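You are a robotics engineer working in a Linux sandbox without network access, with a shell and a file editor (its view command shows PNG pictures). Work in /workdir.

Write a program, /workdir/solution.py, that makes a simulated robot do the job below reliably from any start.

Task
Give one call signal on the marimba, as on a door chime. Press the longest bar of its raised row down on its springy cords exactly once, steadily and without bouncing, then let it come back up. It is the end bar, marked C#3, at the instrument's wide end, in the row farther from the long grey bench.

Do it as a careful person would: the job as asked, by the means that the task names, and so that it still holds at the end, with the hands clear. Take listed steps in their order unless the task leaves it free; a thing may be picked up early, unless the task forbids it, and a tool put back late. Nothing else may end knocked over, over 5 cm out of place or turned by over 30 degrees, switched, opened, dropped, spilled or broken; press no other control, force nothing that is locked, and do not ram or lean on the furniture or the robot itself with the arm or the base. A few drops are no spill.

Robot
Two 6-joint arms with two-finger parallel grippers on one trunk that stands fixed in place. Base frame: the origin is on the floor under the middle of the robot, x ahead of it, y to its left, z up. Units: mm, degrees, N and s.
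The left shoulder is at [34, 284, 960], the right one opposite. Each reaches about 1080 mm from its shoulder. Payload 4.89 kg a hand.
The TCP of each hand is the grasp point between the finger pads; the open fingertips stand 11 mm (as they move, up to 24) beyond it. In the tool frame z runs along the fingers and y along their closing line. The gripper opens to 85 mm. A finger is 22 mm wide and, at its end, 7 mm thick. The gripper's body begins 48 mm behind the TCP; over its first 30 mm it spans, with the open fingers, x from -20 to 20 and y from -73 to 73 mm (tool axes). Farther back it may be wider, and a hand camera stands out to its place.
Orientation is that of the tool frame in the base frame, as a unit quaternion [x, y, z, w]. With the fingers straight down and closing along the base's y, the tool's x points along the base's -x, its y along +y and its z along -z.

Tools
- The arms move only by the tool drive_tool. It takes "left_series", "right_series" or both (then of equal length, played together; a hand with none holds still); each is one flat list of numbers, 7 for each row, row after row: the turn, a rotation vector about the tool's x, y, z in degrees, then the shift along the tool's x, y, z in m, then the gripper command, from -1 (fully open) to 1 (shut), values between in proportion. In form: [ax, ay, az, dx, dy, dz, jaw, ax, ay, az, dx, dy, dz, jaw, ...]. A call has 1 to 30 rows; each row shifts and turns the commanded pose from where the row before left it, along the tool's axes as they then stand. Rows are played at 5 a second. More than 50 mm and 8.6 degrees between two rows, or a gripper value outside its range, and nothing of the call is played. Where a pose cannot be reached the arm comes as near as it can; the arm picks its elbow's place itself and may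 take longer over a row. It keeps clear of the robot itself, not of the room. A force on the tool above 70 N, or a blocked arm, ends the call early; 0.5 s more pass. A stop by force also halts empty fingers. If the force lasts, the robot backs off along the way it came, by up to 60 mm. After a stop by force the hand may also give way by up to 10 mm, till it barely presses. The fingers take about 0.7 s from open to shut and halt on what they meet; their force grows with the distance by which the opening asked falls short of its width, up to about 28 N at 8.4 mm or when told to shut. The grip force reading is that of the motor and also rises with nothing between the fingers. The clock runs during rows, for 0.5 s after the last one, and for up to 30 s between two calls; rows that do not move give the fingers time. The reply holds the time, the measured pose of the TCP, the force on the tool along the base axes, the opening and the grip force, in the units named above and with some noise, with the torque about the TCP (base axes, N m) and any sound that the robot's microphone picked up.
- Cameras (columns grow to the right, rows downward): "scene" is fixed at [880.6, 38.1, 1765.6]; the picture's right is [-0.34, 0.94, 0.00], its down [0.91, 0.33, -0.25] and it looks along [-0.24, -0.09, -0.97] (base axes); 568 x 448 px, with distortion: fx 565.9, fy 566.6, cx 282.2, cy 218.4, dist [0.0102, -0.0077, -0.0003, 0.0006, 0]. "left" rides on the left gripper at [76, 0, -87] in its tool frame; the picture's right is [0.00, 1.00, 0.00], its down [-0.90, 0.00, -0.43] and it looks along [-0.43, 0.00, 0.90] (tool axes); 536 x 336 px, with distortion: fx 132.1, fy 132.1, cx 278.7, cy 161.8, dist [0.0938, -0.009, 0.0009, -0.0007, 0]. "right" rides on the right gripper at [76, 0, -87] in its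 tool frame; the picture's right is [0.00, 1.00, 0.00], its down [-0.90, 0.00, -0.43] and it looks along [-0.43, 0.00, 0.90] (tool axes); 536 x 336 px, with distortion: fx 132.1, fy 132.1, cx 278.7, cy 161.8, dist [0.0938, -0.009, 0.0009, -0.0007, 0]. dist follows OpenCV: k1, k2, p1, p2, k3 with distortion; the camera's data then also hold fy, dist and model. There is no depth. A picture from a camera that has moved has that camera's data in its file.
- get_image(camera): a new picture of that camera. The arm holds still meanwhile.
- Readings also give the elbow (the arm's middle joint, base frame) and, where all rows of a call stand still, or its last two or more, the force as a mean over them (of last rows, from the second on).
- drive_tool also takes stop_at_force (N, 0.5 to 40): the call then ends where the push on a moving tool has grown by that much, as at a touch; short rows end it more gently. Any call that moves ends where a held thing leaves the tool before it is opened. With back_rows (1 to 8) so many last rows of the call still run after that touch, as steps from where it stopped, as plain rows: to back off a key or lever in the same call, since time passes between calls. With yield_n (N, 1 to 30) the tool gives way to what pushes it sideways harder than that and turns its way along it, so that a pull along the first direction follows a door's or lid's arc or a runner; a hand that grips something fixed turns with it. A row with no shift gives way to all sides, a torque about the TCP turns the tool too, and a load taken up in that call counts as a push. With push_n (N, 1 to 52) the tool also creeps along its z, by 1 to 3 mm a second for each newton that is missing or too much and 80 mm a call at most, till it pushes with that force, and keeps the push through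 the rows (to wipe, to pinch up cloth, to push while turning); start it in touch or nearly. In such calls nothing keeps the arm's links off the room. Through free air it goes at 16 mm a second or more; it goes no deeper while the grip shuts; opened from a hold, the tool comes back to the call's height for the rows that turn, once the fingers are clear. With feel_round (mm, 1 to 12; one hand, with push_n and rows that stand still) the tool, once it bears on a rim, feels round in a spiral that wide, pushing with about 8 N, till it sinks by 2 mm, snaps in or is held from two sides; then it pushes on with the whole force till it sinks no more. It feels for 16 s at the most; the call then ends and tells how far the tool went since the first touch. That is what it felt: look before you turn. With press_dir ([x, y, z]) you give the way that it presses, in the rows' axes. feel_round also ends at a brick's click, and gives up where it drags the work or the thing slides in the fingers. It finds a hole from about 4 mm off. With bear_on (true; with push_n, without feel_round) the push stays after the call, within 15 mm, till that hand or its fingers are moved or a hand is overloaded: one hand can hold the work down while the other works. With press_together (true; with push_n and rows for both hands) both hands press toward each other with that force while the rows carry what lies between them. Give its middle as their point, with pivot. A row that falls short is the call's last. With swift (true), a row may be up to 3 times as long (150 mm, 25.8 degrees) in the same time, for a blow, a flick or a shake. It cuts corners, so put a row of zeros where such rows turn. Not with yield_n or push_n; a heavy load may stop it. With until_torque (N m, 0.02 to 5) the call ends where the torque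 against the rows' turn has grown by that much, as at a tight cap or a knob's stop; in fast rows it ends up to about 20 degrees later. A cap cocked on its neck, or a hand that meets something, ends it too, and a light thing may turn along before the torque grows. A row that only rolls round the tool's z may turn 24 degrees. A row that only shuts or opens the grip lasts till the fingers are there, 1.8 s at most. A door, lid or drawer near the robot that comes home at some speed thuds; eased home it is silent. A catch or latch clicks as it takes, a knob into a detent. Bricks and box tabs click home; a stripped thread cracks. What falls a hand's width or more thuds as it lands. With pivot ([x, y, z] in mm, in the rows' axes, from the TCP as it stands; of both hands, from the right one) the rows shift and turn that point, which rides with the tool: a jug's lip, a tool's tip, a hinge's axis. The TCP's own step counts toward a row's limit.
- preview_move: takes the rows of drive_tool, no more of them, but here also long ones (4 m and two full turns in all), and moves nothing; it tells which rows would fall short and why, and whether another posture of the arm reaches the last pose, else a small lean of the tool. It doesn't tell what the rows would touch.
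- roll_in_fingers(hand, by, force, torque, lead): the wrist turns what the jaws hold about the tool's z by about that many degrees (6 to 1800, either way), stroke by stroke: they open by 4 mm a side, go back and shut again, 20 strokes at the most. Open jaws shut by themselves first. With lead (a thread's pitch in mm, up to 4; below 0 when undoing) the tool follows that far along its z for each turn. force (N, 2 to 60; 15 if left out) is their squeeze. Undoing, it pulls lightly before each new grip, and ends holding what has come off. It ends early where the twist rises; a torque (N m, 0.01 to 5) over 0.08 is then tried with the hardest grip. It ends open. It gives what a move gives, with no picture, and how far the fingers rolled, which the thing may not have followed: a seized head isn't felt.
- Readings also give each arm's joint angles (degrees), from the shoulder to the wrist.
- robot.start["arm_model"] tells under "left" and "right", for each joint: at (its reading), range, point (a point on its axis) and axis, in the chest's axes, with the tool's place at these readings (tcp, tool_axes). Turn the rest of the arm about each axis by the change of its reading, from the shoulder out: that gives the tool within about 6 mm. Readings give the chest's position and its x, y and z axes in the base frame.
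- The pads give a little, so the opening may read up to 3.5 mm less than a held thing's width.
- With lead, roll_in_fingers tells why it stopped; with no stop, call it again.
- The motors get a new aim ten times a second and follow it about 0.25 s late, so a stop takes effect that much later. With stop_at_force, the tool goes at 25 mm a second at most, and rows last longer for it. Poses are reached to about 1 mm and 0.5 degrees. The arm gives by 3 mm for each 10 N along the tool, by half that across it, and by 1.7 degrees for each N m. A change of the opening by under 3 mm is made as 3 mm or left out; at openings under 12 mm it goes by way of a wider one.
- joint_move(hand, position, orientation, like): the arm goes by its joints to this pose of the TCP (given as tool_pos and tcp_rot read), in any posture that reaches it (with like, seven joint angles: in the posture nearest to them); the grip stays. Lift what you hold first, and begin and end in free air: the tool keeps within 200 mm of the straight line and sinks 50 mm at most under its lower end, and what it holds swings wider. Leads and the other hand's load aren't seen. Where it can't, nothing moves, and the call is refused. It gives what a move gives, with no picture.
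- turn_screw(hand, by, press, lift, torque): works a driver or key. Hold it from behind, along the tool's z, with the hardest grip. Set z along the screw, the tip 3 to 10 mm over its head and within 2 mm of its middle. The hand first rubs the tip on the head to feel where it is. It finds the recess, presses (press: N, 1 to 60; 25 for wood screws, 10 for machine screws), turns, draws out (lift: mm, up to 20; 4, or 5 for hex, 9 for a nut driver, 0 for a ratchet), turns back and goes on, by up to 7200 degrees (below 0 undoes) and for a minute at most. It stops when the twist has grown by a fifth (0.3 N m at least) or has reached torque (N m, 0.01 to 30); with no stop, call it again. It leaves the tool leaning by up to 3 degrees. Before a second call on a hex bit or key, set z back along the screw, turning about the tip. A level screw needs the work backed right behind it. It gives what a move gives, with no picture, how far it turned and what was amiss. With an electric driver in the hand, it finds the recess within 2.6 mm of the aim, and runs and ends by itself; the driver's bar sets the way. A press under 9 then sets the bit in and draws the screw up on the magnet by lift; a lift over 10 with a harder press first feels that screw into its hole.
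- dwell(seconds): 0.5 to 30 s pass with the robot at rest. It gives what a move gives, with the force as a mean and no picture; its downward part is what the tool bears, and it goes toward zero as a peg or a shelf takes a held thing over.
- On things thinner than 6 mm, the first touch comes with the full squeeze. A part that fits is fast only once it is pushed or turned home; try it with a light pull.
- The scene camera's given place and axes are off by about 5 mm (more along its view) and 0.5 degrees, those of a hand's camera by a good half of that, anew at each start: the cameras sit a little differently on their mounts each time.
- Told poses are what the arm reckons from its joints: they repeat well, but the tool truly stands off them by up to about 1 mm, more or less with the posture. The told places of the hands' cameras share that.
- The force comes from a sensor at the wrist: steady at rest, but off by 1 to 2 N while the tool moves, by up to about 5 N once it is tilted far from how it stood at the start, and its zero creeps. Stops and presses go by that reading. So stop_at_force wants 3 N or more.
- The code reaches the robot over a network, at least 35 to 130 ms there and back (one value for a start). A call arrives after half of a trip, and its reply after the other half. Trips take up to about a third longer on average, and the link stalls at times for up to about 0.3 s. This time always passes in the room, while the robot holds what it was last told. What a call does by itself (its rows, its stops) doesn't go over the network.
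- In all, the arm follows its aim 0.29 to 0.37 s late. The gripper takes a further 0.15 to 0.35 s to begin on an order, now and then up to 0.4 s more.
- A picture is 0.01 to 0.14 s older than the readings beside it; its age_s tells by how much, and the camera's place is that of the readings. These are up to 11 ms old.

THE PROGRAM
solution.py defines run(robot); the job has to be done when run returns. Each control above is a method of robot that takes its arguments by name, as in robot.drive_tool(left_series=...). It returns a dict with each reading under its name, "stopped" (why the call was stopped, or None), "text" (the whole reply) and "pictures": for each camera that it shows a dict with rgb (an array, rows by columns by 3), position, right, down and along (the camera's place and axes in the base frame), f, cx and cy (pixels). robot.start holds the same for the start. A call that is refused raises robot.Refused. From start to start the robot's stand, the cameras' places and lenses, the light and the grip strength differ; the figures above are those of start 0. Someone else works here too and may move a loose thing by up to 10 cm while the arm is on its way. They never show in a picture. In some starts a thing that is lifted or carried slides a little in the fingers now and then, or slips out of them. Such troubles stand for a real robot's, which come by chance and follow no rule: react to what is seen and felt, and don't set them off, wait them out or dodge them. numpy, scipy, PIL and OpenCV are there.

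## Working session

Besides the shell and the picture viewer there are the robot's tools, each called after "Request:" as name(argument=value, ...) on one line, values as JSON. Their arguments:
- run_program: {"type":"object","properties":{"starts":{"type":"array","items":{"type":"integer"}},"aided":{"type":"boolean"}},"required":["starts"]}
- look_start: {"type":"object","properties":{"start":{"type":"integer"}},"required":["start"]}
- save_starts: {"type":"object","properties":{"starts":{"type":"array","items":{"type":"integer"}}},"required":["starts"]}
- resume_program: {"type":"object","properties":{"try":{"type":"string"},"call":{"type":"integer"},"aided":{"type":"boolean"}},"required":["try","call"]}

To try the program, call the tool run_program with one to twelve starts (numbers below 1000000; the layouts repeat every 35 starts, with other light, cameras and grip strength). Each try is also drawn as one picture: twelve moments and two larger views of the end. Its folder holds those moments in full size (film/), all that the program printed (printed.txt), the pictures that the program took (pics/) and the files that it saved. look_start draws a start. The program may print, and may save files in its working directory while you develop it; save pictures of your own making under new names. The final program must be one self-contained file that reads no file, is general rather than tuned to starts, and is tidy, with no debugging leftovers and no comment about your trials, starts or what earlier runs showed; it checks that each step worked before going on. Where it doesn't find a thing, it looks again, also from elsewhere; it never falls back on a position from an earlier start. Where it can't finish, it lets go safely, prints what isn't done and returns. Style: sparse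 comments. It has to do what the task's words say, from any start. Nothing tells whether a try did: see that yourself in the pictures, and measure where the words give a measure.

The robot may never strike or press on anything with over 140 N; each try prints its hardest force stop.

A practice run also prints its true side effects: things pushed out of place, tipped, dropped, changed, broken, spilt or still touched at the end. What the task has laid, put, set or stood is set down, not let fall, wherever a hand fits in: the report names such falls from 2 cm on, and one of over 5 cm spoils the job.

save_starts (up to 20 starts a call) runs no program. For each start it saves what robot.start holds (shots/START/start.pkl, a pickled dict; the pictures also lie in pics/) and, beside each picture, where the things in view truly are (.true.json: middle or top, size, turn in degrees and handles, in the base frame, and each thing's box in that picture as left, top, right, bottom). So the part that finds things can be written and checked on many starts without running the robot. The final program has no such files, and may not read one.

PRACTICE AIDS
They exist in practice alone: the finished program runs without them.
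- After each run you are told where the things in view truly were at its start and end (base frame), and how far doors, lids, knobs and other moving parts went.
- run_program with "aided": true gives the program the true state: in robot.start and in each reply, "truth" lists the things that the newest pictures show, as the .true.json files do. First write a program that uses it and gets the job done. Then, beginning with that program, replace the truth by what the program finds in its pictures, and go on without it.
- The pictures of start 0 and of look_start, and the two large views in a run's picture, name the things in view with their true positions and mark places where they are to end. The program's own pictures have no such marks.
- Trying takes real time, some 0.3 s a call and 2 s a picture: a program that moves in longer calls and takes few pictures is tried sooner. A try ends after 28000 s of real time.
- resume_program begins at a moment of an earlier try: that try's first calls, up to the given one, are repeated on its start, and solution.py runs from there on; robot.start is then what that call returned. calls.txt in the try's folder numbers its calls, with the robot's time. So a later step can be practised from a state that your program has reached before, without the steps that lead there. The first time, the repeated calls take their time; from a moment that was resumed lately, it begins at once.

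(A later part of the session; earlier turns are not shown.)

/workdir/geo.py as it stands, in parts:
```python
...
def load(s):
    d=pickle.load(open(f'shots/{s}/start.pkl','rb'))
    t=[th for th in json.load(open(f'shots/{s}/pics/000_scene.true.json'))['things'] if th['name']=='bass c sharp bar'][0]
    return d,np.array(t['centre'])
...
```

View /workdir/pics/a.png

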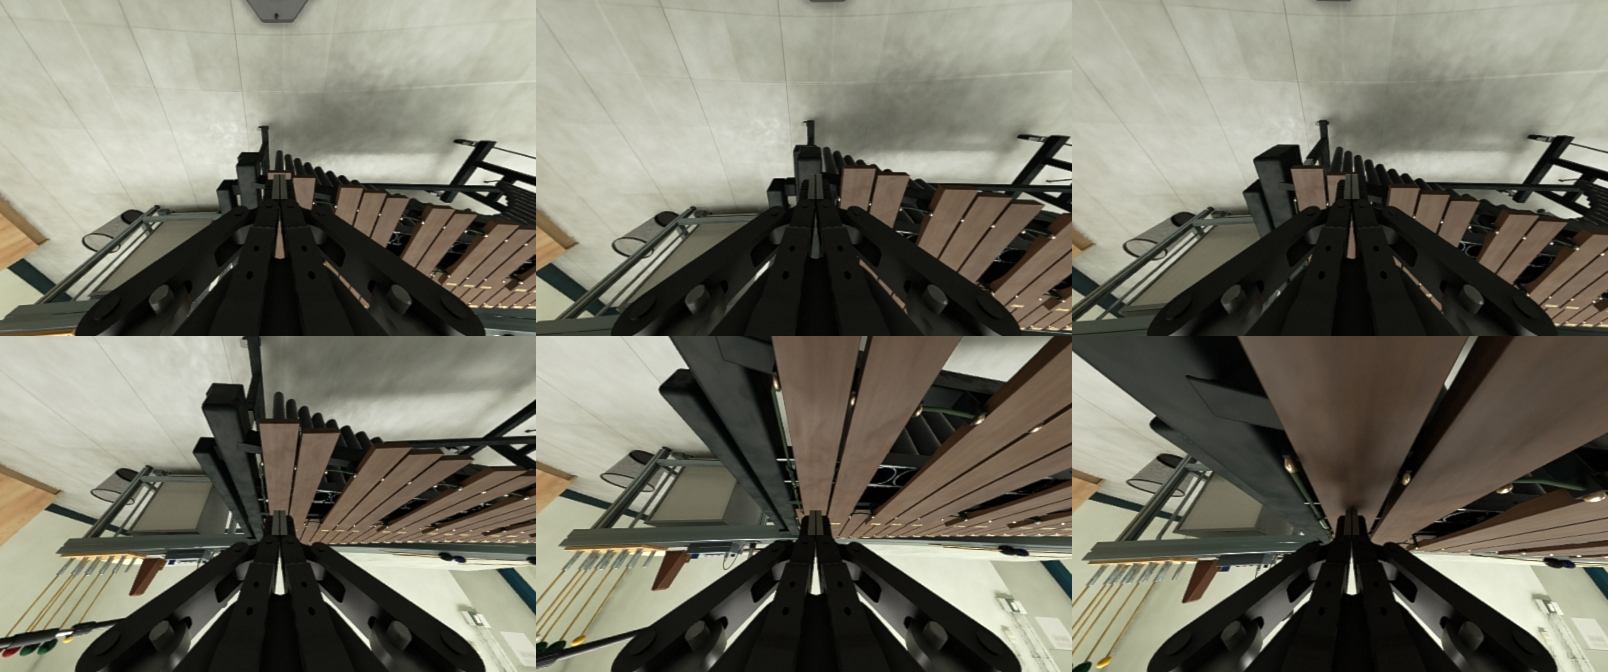

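View /workdir/runs/005_start2/film.png

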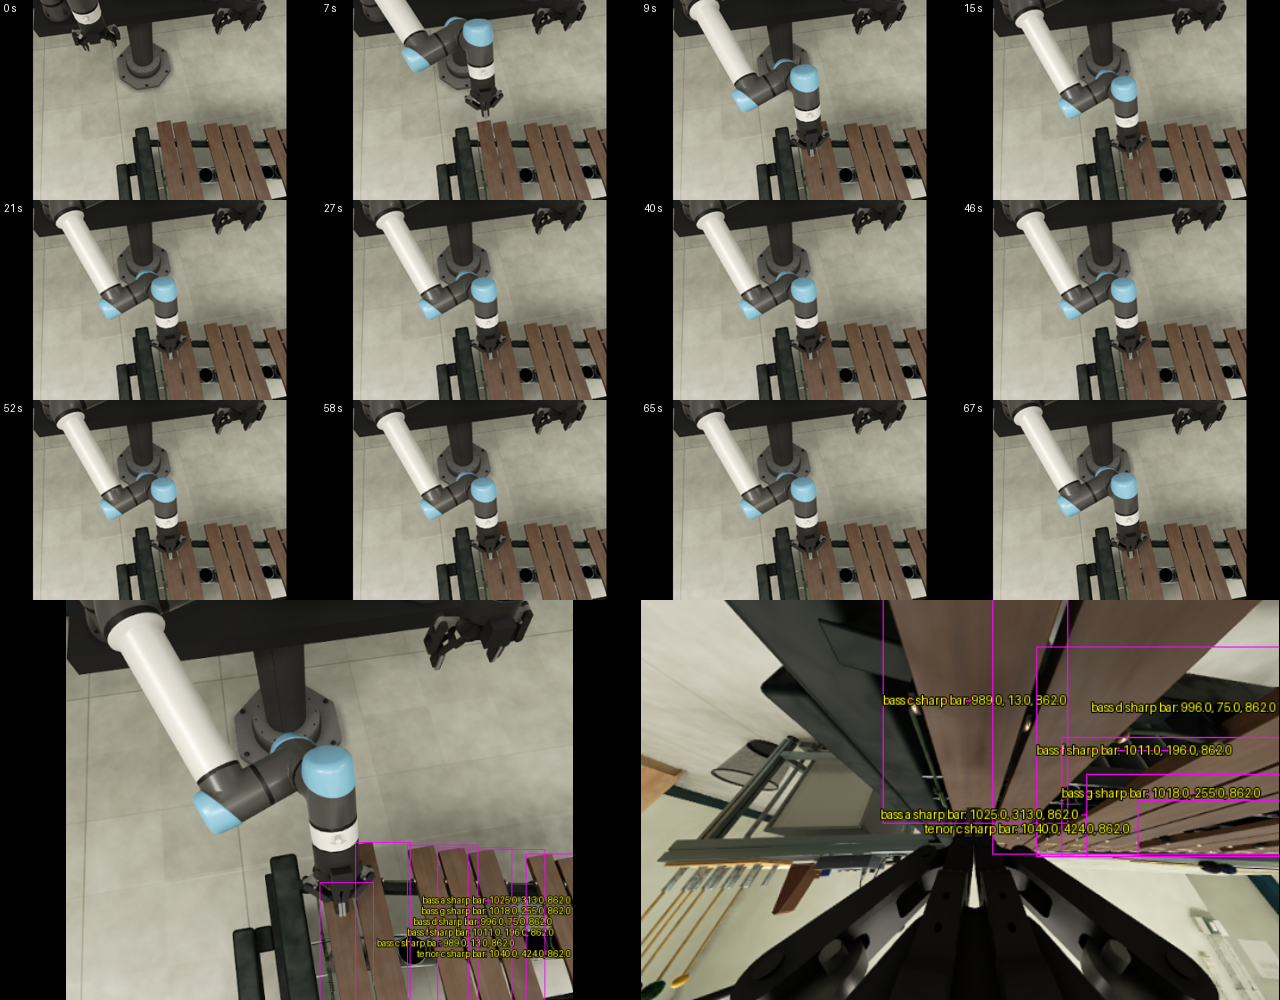

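```bash
cd /workdir; cat > q.py <<'E'
import pickle,numpy as np,cv2,glob
out=[]
for f in glob.glob('shots/*/start.pkl'):
    s=int(f.split('/')[1]); d=pickle.load(open(f,'rb'))
    for c in ('left','right','scene'):
        im=d['pictures'][c]['rgb'].astype('f4'); top=im[10:120,150:400]
        med=np.median(top.reshape(-1,3),0); n=np.std((top-cv2.GaussianBlur(top,(0,0),1.5))[...,1][np.abs(top[...,1]-med[1])<30])
        g=im.mean(2); sharp=np.percentile(np.abs(cv2.Sobel(g,cv2.CV_32F,1,0)),99.7)/med.mean()
        out.append((med.mean(),s,c,med,round(float(n),1),round(float(sharp),2)))
for c in ('right','left'):
    o=sorted([x for x in out if x[2]==c],key=lambda x:x[0])
    print(c,[(x[1],int(x[0]),x[4],x[5]) for x in o])
E
python3 q.py
cat > solution.py <<'E'
import numpy as np
from scipy.spatial.transform import Rotation as R
def run(robot):
    st=robot.start
    c=np.array([t for t in st['truth'] if t['name']=='bass c sharp bar'][0]['centre'])
    S={h:{'p':np.array(st[h+'_tool_pos']),'R':R.from_quat(st[h+'_tcp_rot'])} for h in ('left','right')}
    down=R.from_quat([0,1,0,0])
    def lean(a): return R.from_euler('y',-a,degrees=True)*down
    def show(r,h):
        print(round(r['time_s'],2),r[h+'_tool_pos'],r[h+'_wrist_force'],r.get(h+'_mean force'),r['stopped'],[(t['now']) for t in r.get('truth',[]) if 'bass c sharp' in t['name']],[l for l in r['text'].split('\n') if not l.startswith(('left_','right_','chest','time','right joints','left joints'))])
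    def go(h,p,rot=None,jaw=1,step=40,still=0,**k):
        s=S[h]
        p=np.array(p,float); rot=s['R'] if rot is None else rot
        w=(s['R'].inv()*rot).as_rotvec(degrees=True); d=p-s['p']
        n=max(1,int(np.ceil(max(np.linalg.norm(d)/step,np.linalg.norm(w)/6))))
        rows=[]
        for i in range(n):
            Ri=s['R']*R.from_rotvec(w*i/n,degrees=True)
            rows+=[*(w/n),*(Ri.inv().apply(d/n)/1000),jaw]
        rows+=[0,0,0,0,0,0,jaw]*still
        r=robot.drive_tool(**{h+'_series':[float(x) for x in rows]},**k)
        s['p']=p if not r['stopped'] else np.array(r[h+'_tool_pos']); s['R']=rot
        show(r,h)
        return r
    P=c+[-209,0,10]
    go('left',[580,320,1100],lean(35)); robot.get_image(camera='left')
    h='right'
    go(h,P+[-40,-130,190],lean(35),still=2); robot.get_image(camera=h)
    go(h,P+[-40,0,190],still=2); robot.get_image(camera=h)
    go(h,P+[20,0,130],still=2); robot.get_image(camera=h)
    go(h,P+[130,0,34],still=3); robot.get_image(camera=h)
    r=go(h,P+[130,0,34-56],step=2,stop_at_force=25); 
    r=robot.get_image(camera=h); show(r,h)
    r=robot.dwell(seconds=0.5); show(r,h)
    go(h,S[h]['p']+[0,0,10],step=2,still=2)
    go(h,S[h]['p']+[0,0,10],step=2,still=2)
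    go(h,S[h]['p']+[0,0,20],step=2,still=2);robot.get_image(camera=h)
E
```

```text
right [(9, 74, 2.5, 3.24), (20, 127, 2.2, 2.82), (14, 128, 2.1, 2.59), (28, 139, 2.0, 2.24), (32, 141, 1.7, 2.18), (17, 145, 2.2, 2.51), (13, 145, 2.7, 2.03), (11, 146, 2.7, 2.61), (30, 148, 1.5, 1.97), (8, 150, 1.9, 2.24), (24, 156, 1.9, 2.34), (10, 160, 2.0, 2.0), (21, 162, 2.4, 2.7), (34, 162, 2.3, 1.88), (25, 162, 2.6, 2.61), (0, 164, 1.7, 2.4), (7, 165, 2.1, 2.61), (33, 168, 2.7, 1.99), (6, 169, 1.9, 2.33), (3, 169, 1.9, 1.64), (31, 171, 2.6, 2.27), (27, 172, 2.3, 2.49), (29, 173, 1.7, 1.98), (22, 178, 2.8, 2.57), (1, 180, 2.2, 2.48), (2, 181, 2.0, 2.29), (19, 184, 2.7, 2.25), (26, 184, 2.3, 2.54), (18, 184, 2.3, 2.22), (23, 190, 2.3, 2.68), (4, 193, 1.8, 2.05), (16, 196, 2.6, 2.61), (15, 204, 2.3, 2.48), (5, 205, 2.5, 2.57), (12, 213, 2.9, 2.6)]
left [(32, 131, 2.6, 2.41), (14, 136, 1.7, 2.38), (8, 138, 2.2, 1.87), (28, 138, 2.1, 2.65), (20, 141, 1.3, 1.87), (22, 144, 1.6, 2.5), (0, 146, 1.2, 1.9), (25, 148, 2.0, 2.45), (6, 150, 2.0, 2.67), (13, 150, 2.6, 2.61), (30, 152, 1.7, 2.28), (3, 156, 2.0, 2.51), (11, 158, 2.1, 1.72), (9, 159, 1.2, 1.93), (29, 160, 1.5, 2.03), (10, 161, 2.5, 2.74), (33, 162, 1.9, 2.24), (31, 162, 2.2, 2.91), (21, 163, 2.7, 2.56), (27, 164, 2.3, 2.67), (4, 164, 1.9, 2.38), (18, 166, 1.7, 2.39), (2, 170, 2.3, 2.35), (24, 173, 1.9, 1.96), (19, 174, 2.5, 2.15), (7, 178, 1.8, 2.19), (17, 179, 2.2, 2.58), (26, 180, 2.4, 2.18), (5, 182, 1.8, 2.23), (16, 184, 1.8, 2.39), (15, 184, 1.8, 2.69), (12, 199, 1.7, 2.44), (23, 202, 2.1, 2.59), (1, 204, 2.5, 2.6), (34, 206, 2.6, 2.49)]
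```

Request:
run_program(starts=[9,1,5], aided=true)

```text
start 9: the program crashed; ended at 15 s after 12 calls; force stops 0; side effects: bar Cs3 is still touched; picture: runs/006_start9/film.png
truly, at the start (base frame, mm): bass c sharp bar middle [939.0, -37.0, 862.0], slid to -0.0 (shut 0.0, open 5.0); bass f sharp bar middle [961.0, 146.0, 862.0], slid to -0.0 (shut 0.0, open 5.0); bass g sharp bar middle [968.0, 205.0, 862.0], slid to -0.0 (shut 0.0, open 5.0); bass d sharp bar middle [946.0, 25.0, 862.0], slid to -0.0 (shut 0.0, open 5.0); bass a sharp bar middle [975.0, 262.0, 862.0], slid to 0.0 (shut 0.0, open 5.0)
truly, at the end (base frame, mm): bass c sharp bar middle [939.0, -37.0, 860.0], slid to 1.9 (shut 0.0, open 5.0); bass d sharp bar middle [946.0, 25.0, 862.0], slid to -0.0 (shut 0.0, open 5.0); bass f sharp bar middle [961.0, 146.0, 862.0], slid to -0.0 (shut 0.0, open 5.0); bass g sharp bar middle [968.0, 205.0, 862.0], slid to -0.0 (shut 0.0, open 5.0); bass a sharp bar middle [975.0, 262.0, 862.0], slid to 0.0 (shut 0.0, open 5.0); tenor c sharp bar middle [990.0, 374.0, 862.0], slid to -0.0 (shut 0.0, open 5.0)
truly, parts that move: bass c sharp bar slides from 0 (shut) to 5 (open) mm: -0 at the start, -0 to 1.9 on the way, 1.9 at the end; bass f sharp bar slides from 0 (shut) to 5 (open) mm: -0 at the start, -0 to -0 on the way, -0 at the end; bass g sharp bar slides from 0 (shut) to 5 (open) mm: -0 at the start, -0 to -0 on the way, -0 at the end; bass d sharp bar slides from 0 (shut) to 5 (open) mm: -0 at the start, -0 to -0 on the way, -0 at the end; bass a sharp bar slides from 0 (shut) to 5 (open) mm: 0 at the start, 0 to 0 on the way, 0 at the end; tenor c sharp bar slides from 0 (shut) to 5 (open) mm: -0 at the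 start, -0 to -0 on the way, -0 at the end
2.0 [579.9, 320.7, 1100.4] [1.4, -2.1, 1.3] None None [-0.0] []
4.3 [689.3, -167.1, 1062.1] [0.2, -0.8, -0.4] [0.75, -0.5, 0.28] None [-0.0] []
6.2 [690.0, -36.7, 1061.7] [0.4, -0.9, -0.3] [0.64, -0.4, -0.12] None [-0.0] []
8.0 [750.1, -37.4, 1001.7] [0.4, -0.3, 0.2] [0.82, -0.01, 0.25] None [-0.0] []
10.1 [860.0, -37.4, 906.1] [0.6, -0.3, -0.1] [0.9, -0.15, 0.03] None [-0.0] []
14.5 [859.6, -37.3, 892.0] [-1.8, -1.1, 7.0] None stopped in row 19 (right hand): the force on the tool changed by as much as was asked; the commanded pose now lies on the row's line, as far along as the tool got [1.8] ["stopped in row 19 (right hand): the force on the tool changed by as much as was asked; the commanded pose now lies on the row's line, as far along as the tool got"]
Traceback (most recent call last):
  File "solution.py", line 33, in run
    r=robot.get_image(camera=h); show(r,h)
                                 ~~~~^^^^^
  File "solution.py", line 10, in show
    print(round(r['time_s'],2),r[h+'_tool_pos'],r[h+'_wrist_force'],r.get(h+'_mean force'),r['stopped'],[(t['now']) for t in r.get('truth',[]) if 'bass c sharp' in t['name']],[l for l in r['text'].split('\n') if not l.startswith(('left_','right_','chest','time','right joints','left joints'))])
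                ~^^^^^^^^^^
KeyError: 'time_s'

start 1: the program crashed; ended at 15 s after 12 calls; force stops 0; side effects: bar Cs3 is still touched; picture: runs/006_start1/film.png
truly, at the start (base frame, mm): bass c sharp bar middle [939.0, 13.0, 862.0], slid to -0.0 (shut 0.0, open 5.0)
truly, at the end (base frame, mm): bass c sharp bar middle [939.0, 13.0, 860.0], slid to 1.9 (shut 0.0, open 5.0); bass d sharp bar middle [946.0, 75.0, 862.0], slid to -0.0 (shut 0.0, open 5.0); bass f sharp bar middle [961.0, 196.0, 862.0], slid to -0.0 (shut 0.0, open 5.0); bass g sharp bar middle [968.0, 255.0, 862.0], slid to -0.0 (shut 0.0, open 5.0); bass a sharp bar middle [975.0, 312.0, 862.0], slid to 0.0 (shut 0.0, open 5.0); tenor c sharp bar middle [990.0, 424.0, 862.0], slid to -0.0 (shut 0.0, open 5.0)
truly, parts that move: bass c sharp bar slides from 0 (shut) to 5 (open) mm: -0 at the start, -0 to 1.9 on the way, 1.9 at the end; bass d sharp bar slides from 0 (shut) to 5 (open) mm: -0 at the start, -0 to -0 on the way, -0 at the end; bass f sharp bar slides from 0 (shut) to 5 (open) mm: -0 at the start, -0 to -0 on the way, -0 at the end; bass g sharp bar slides from 0 (shut) to 5 (open) mm: -0 at the start, -0 to -0 on the way, -0 at the end; bass a sharp bar slides from 0 (shut) to 5 (open) mm: 0 at the start, 0 to 0 on the way, 0 at the end; tenor c sharp bar slides from 0 (shut) to 5 (open) mm: -0 at the start, -0 to -0 on the way, -0 at the end
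1.9 [580.1, 319.7, 1100.6] [-2.3, 0.0, 1.0] None None [-0.0] []
4.3 [689.6, -116.9, 1061.7] [-0.7, 1.0, 2.0] [-0.18, 1.38, 2.08] None [-0.0] []
6.3 [689.7, 13.5, 1061.5] [-0.5, 0.6, 1.6] [-0.28, 1.18, 1.53] None [-0.0] []
8.0 [750.0, 12.9, 1001.4] [-0.5, 1.1, 1.1] [-0.27, 1.27, 1.21] None [-0.0] []
10.2 [859.8, 12.9, 905.3] [-0.5, 1.6, 1.7] [0.02, 1.67, 1.53] None [-0.0] []
14.4 [859.8, 12.9, 892.5] [-2.9, -0.3, 8.5] None stopped in row 18 (right hand): the force on the tool changed by as much as was asked; the commanded pose now lies on the row's line, as far along as the tool got [1.8] ["stopped in row 18 (right hand): the force on the tool changed by as much as was asked; the commanded pose now lies on the row's line, as far along as the tool got"]
Traceback (most recent call last):
  File "solution.py", line 33, in run
    r=robot.get_image(camera=h); show(r,h)
                                 ~~~~^^^^^
  File "solution.py", line 10, in show
    print(round(r['time_s'],2),r[h+'_tool_pos'],r[h+'_wrist_force'],r.get(h+'_mean force'),r['stopped'],[(t['now']) for t in r.get('truth',[]) if 'bass c sharp' in t['name']],[l for l in r['text'].split('\n') if not l.startswith(('left_','right_','chest','time','right joints','left joints'))])
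                ~^^^^^^^^^^
KeyError: 'time_s'

start 5: the program crashed; ended at 16 s after 12 calls; force stops 0; side effects: bar Cs3 is still touched; picture: runs/006_start5/film.png
truly, at the start (base frame, mm): bass c sharp bar middle [989.0, 13.0, 862.0], slid to -0.0 (shut 0.0, open 5.0); bass g sharp bar middle [1018.0, 255.0, 862.0], slid to -0.0 (shut 0.0, open 5.0); bass f sharp bar middle [1011.0, 196.0, 862.0], slid to -0.0 (shut 0.0, open 5.0); bass a sharp bar middle [1025.0, 312.0, 862.0], slid to 0.0 (shut 0.0, open 5.0); tenor c sharp bar middle [1040.0, 424.0, 862.0], slid to -0.0 (shut 0.0, open 5.0)
truly, at the end (base frame, mm): bass c sharp bar middle [989.0, 13.0, 860.0], slid to 1.8 (shut 0.0, open 5.0); bass d sharp bar middle [996.0, 75.0, 862.0], slid to -0.0 (shut 0.0, open 5.0); bass f sharp bar middle [1011.0, 196.0, 862.0], slid to -0.0 (shut 0.0, open 5.0); bass g sharp bar middle [1018.0, 255.0, 862.0], slid to -0.0 (shut 0.0, open 5.0); bass a sharp bar middle [1025.0, 312.0, 862.0], slid to 0.0 (shut 0.0, open 5.0); tenor c sharp bar middle [1040.0, 424.0, 862.0], slid to -0.0 (shut 0.0, open 5.0)
truly, parts that move: bass c sharp bar slides from 0 (shut) to 5 (open) mm: -0 at the start, -0 to 1.8 on the way, 1.8 at the end; bass g sharp bar slides from 0 (shut) to 5 (open) mm: -0 at the start, -0 to -0 on the way, -0 at the end; bass f sharp bar slides from 0 (shut) to 5 (open) mm: -0 at the start, -0 to -0 on the way, -0 at the end; bass a sharp bar slides from 0 (shut) to 5 (open) mm: 0 at the start, 0 to 0 on the way, 0 at the end; tenor c sharp bar slides from 0 (shut) to 5 (open) mm: -0 at the start, -0 to -0 on the way, -0 at the end; bass d sharp bar slides from 0 (shut) to 5 (open) mm: -0 at the start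, -0 to -0 on the way, -0 at the end
2.1 [579.4, 320.5, 1100.3] [-0.7, -0.3, -0.7] None None [-0.0] []
4.7 [739.8, -116.8, 1061.6] [-0.7, 1.0, -0.1] [0.37, 1.05, 0.83] None [-0.0] []
6.9 [740.1, 13.5, 1061.6] [-0.2, 0.6, 0.4] [-0.12, 1.35, 0.55] None [-0.0] []
8.9 [799.9, 12.9, 1001.0] [-0.5, 0.9, 0.7] [-0.11, 1.24, 0.54] None [-0.0] []
11.3 [909.6, 12.5, 905.4] [-0.3, 1.1, 0.7] [0.32, 1.11, 0.75] None [-0.0] []
16.0 [909.4, 12.7, 892.1] [-3.4, 0.2, 6.7] None stopped in row 19 (right hand): the force on the tool changed by as much as was asked; the commanded pose now lies on the row's line, as far along as the tool got [1.7] ["stopped in row 19 (right hand): the force on the tool changed by as much as was asked; the commanded pose now lies on the row's line, as far along as the tool got"]
Traceback (most recent call last):
  File "solution.py", line 33, in run
    r=robot.get_image(camera=h); show(r,h)
                                 ~~~~^^^^^
  File "solution.py", line 10, in show
    print(round(r['time_s'],2),r[h+'_tool_pos'],r[h+'_wrist_force'],r.get(h+'_mean force'),r['stopped'],[(t['now']) for t in r.get('truth',[]) if 'bass c sharp' in t['name']],[l for l in r['text'].split('\n') if not l.startswith(('left_','right_','chest','time','right joints','left joints'))])
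                ~^^^^^^^^^^
KeyError: 'time_s'
```

```bash
cd /workdir; python3 - <<'E'
s=open('solution.py').read()
i=s.index("    r=go(h,P+[130,0,34-56]")
s=s[:i]+'''    r=go(h,P+[130,0,-2],step=1.5,still=2,stop_at_force=40)
    r=robot.get_image(camera=h); print({k:v for k,v in r.items() if k not in ('pictures','truth')})
    r=robot.dwell(seconds=0.5); show(r,h)
    go(h,P+[130,0,34],step=1.5,still=2);robot.get_image(camera=h)
    go(h,P+[-40,-130,190],still=2)
    go('left',P+[-40,130,190],still=2); robot.get_image(camera='left')
    go(h,[620,-320,1100])
    go('left',P+[-40,0,190],still=2); robot.get_image(camera='left')
'''
open('solution.py','w').write(s)
E
```

```text
(no output)
```

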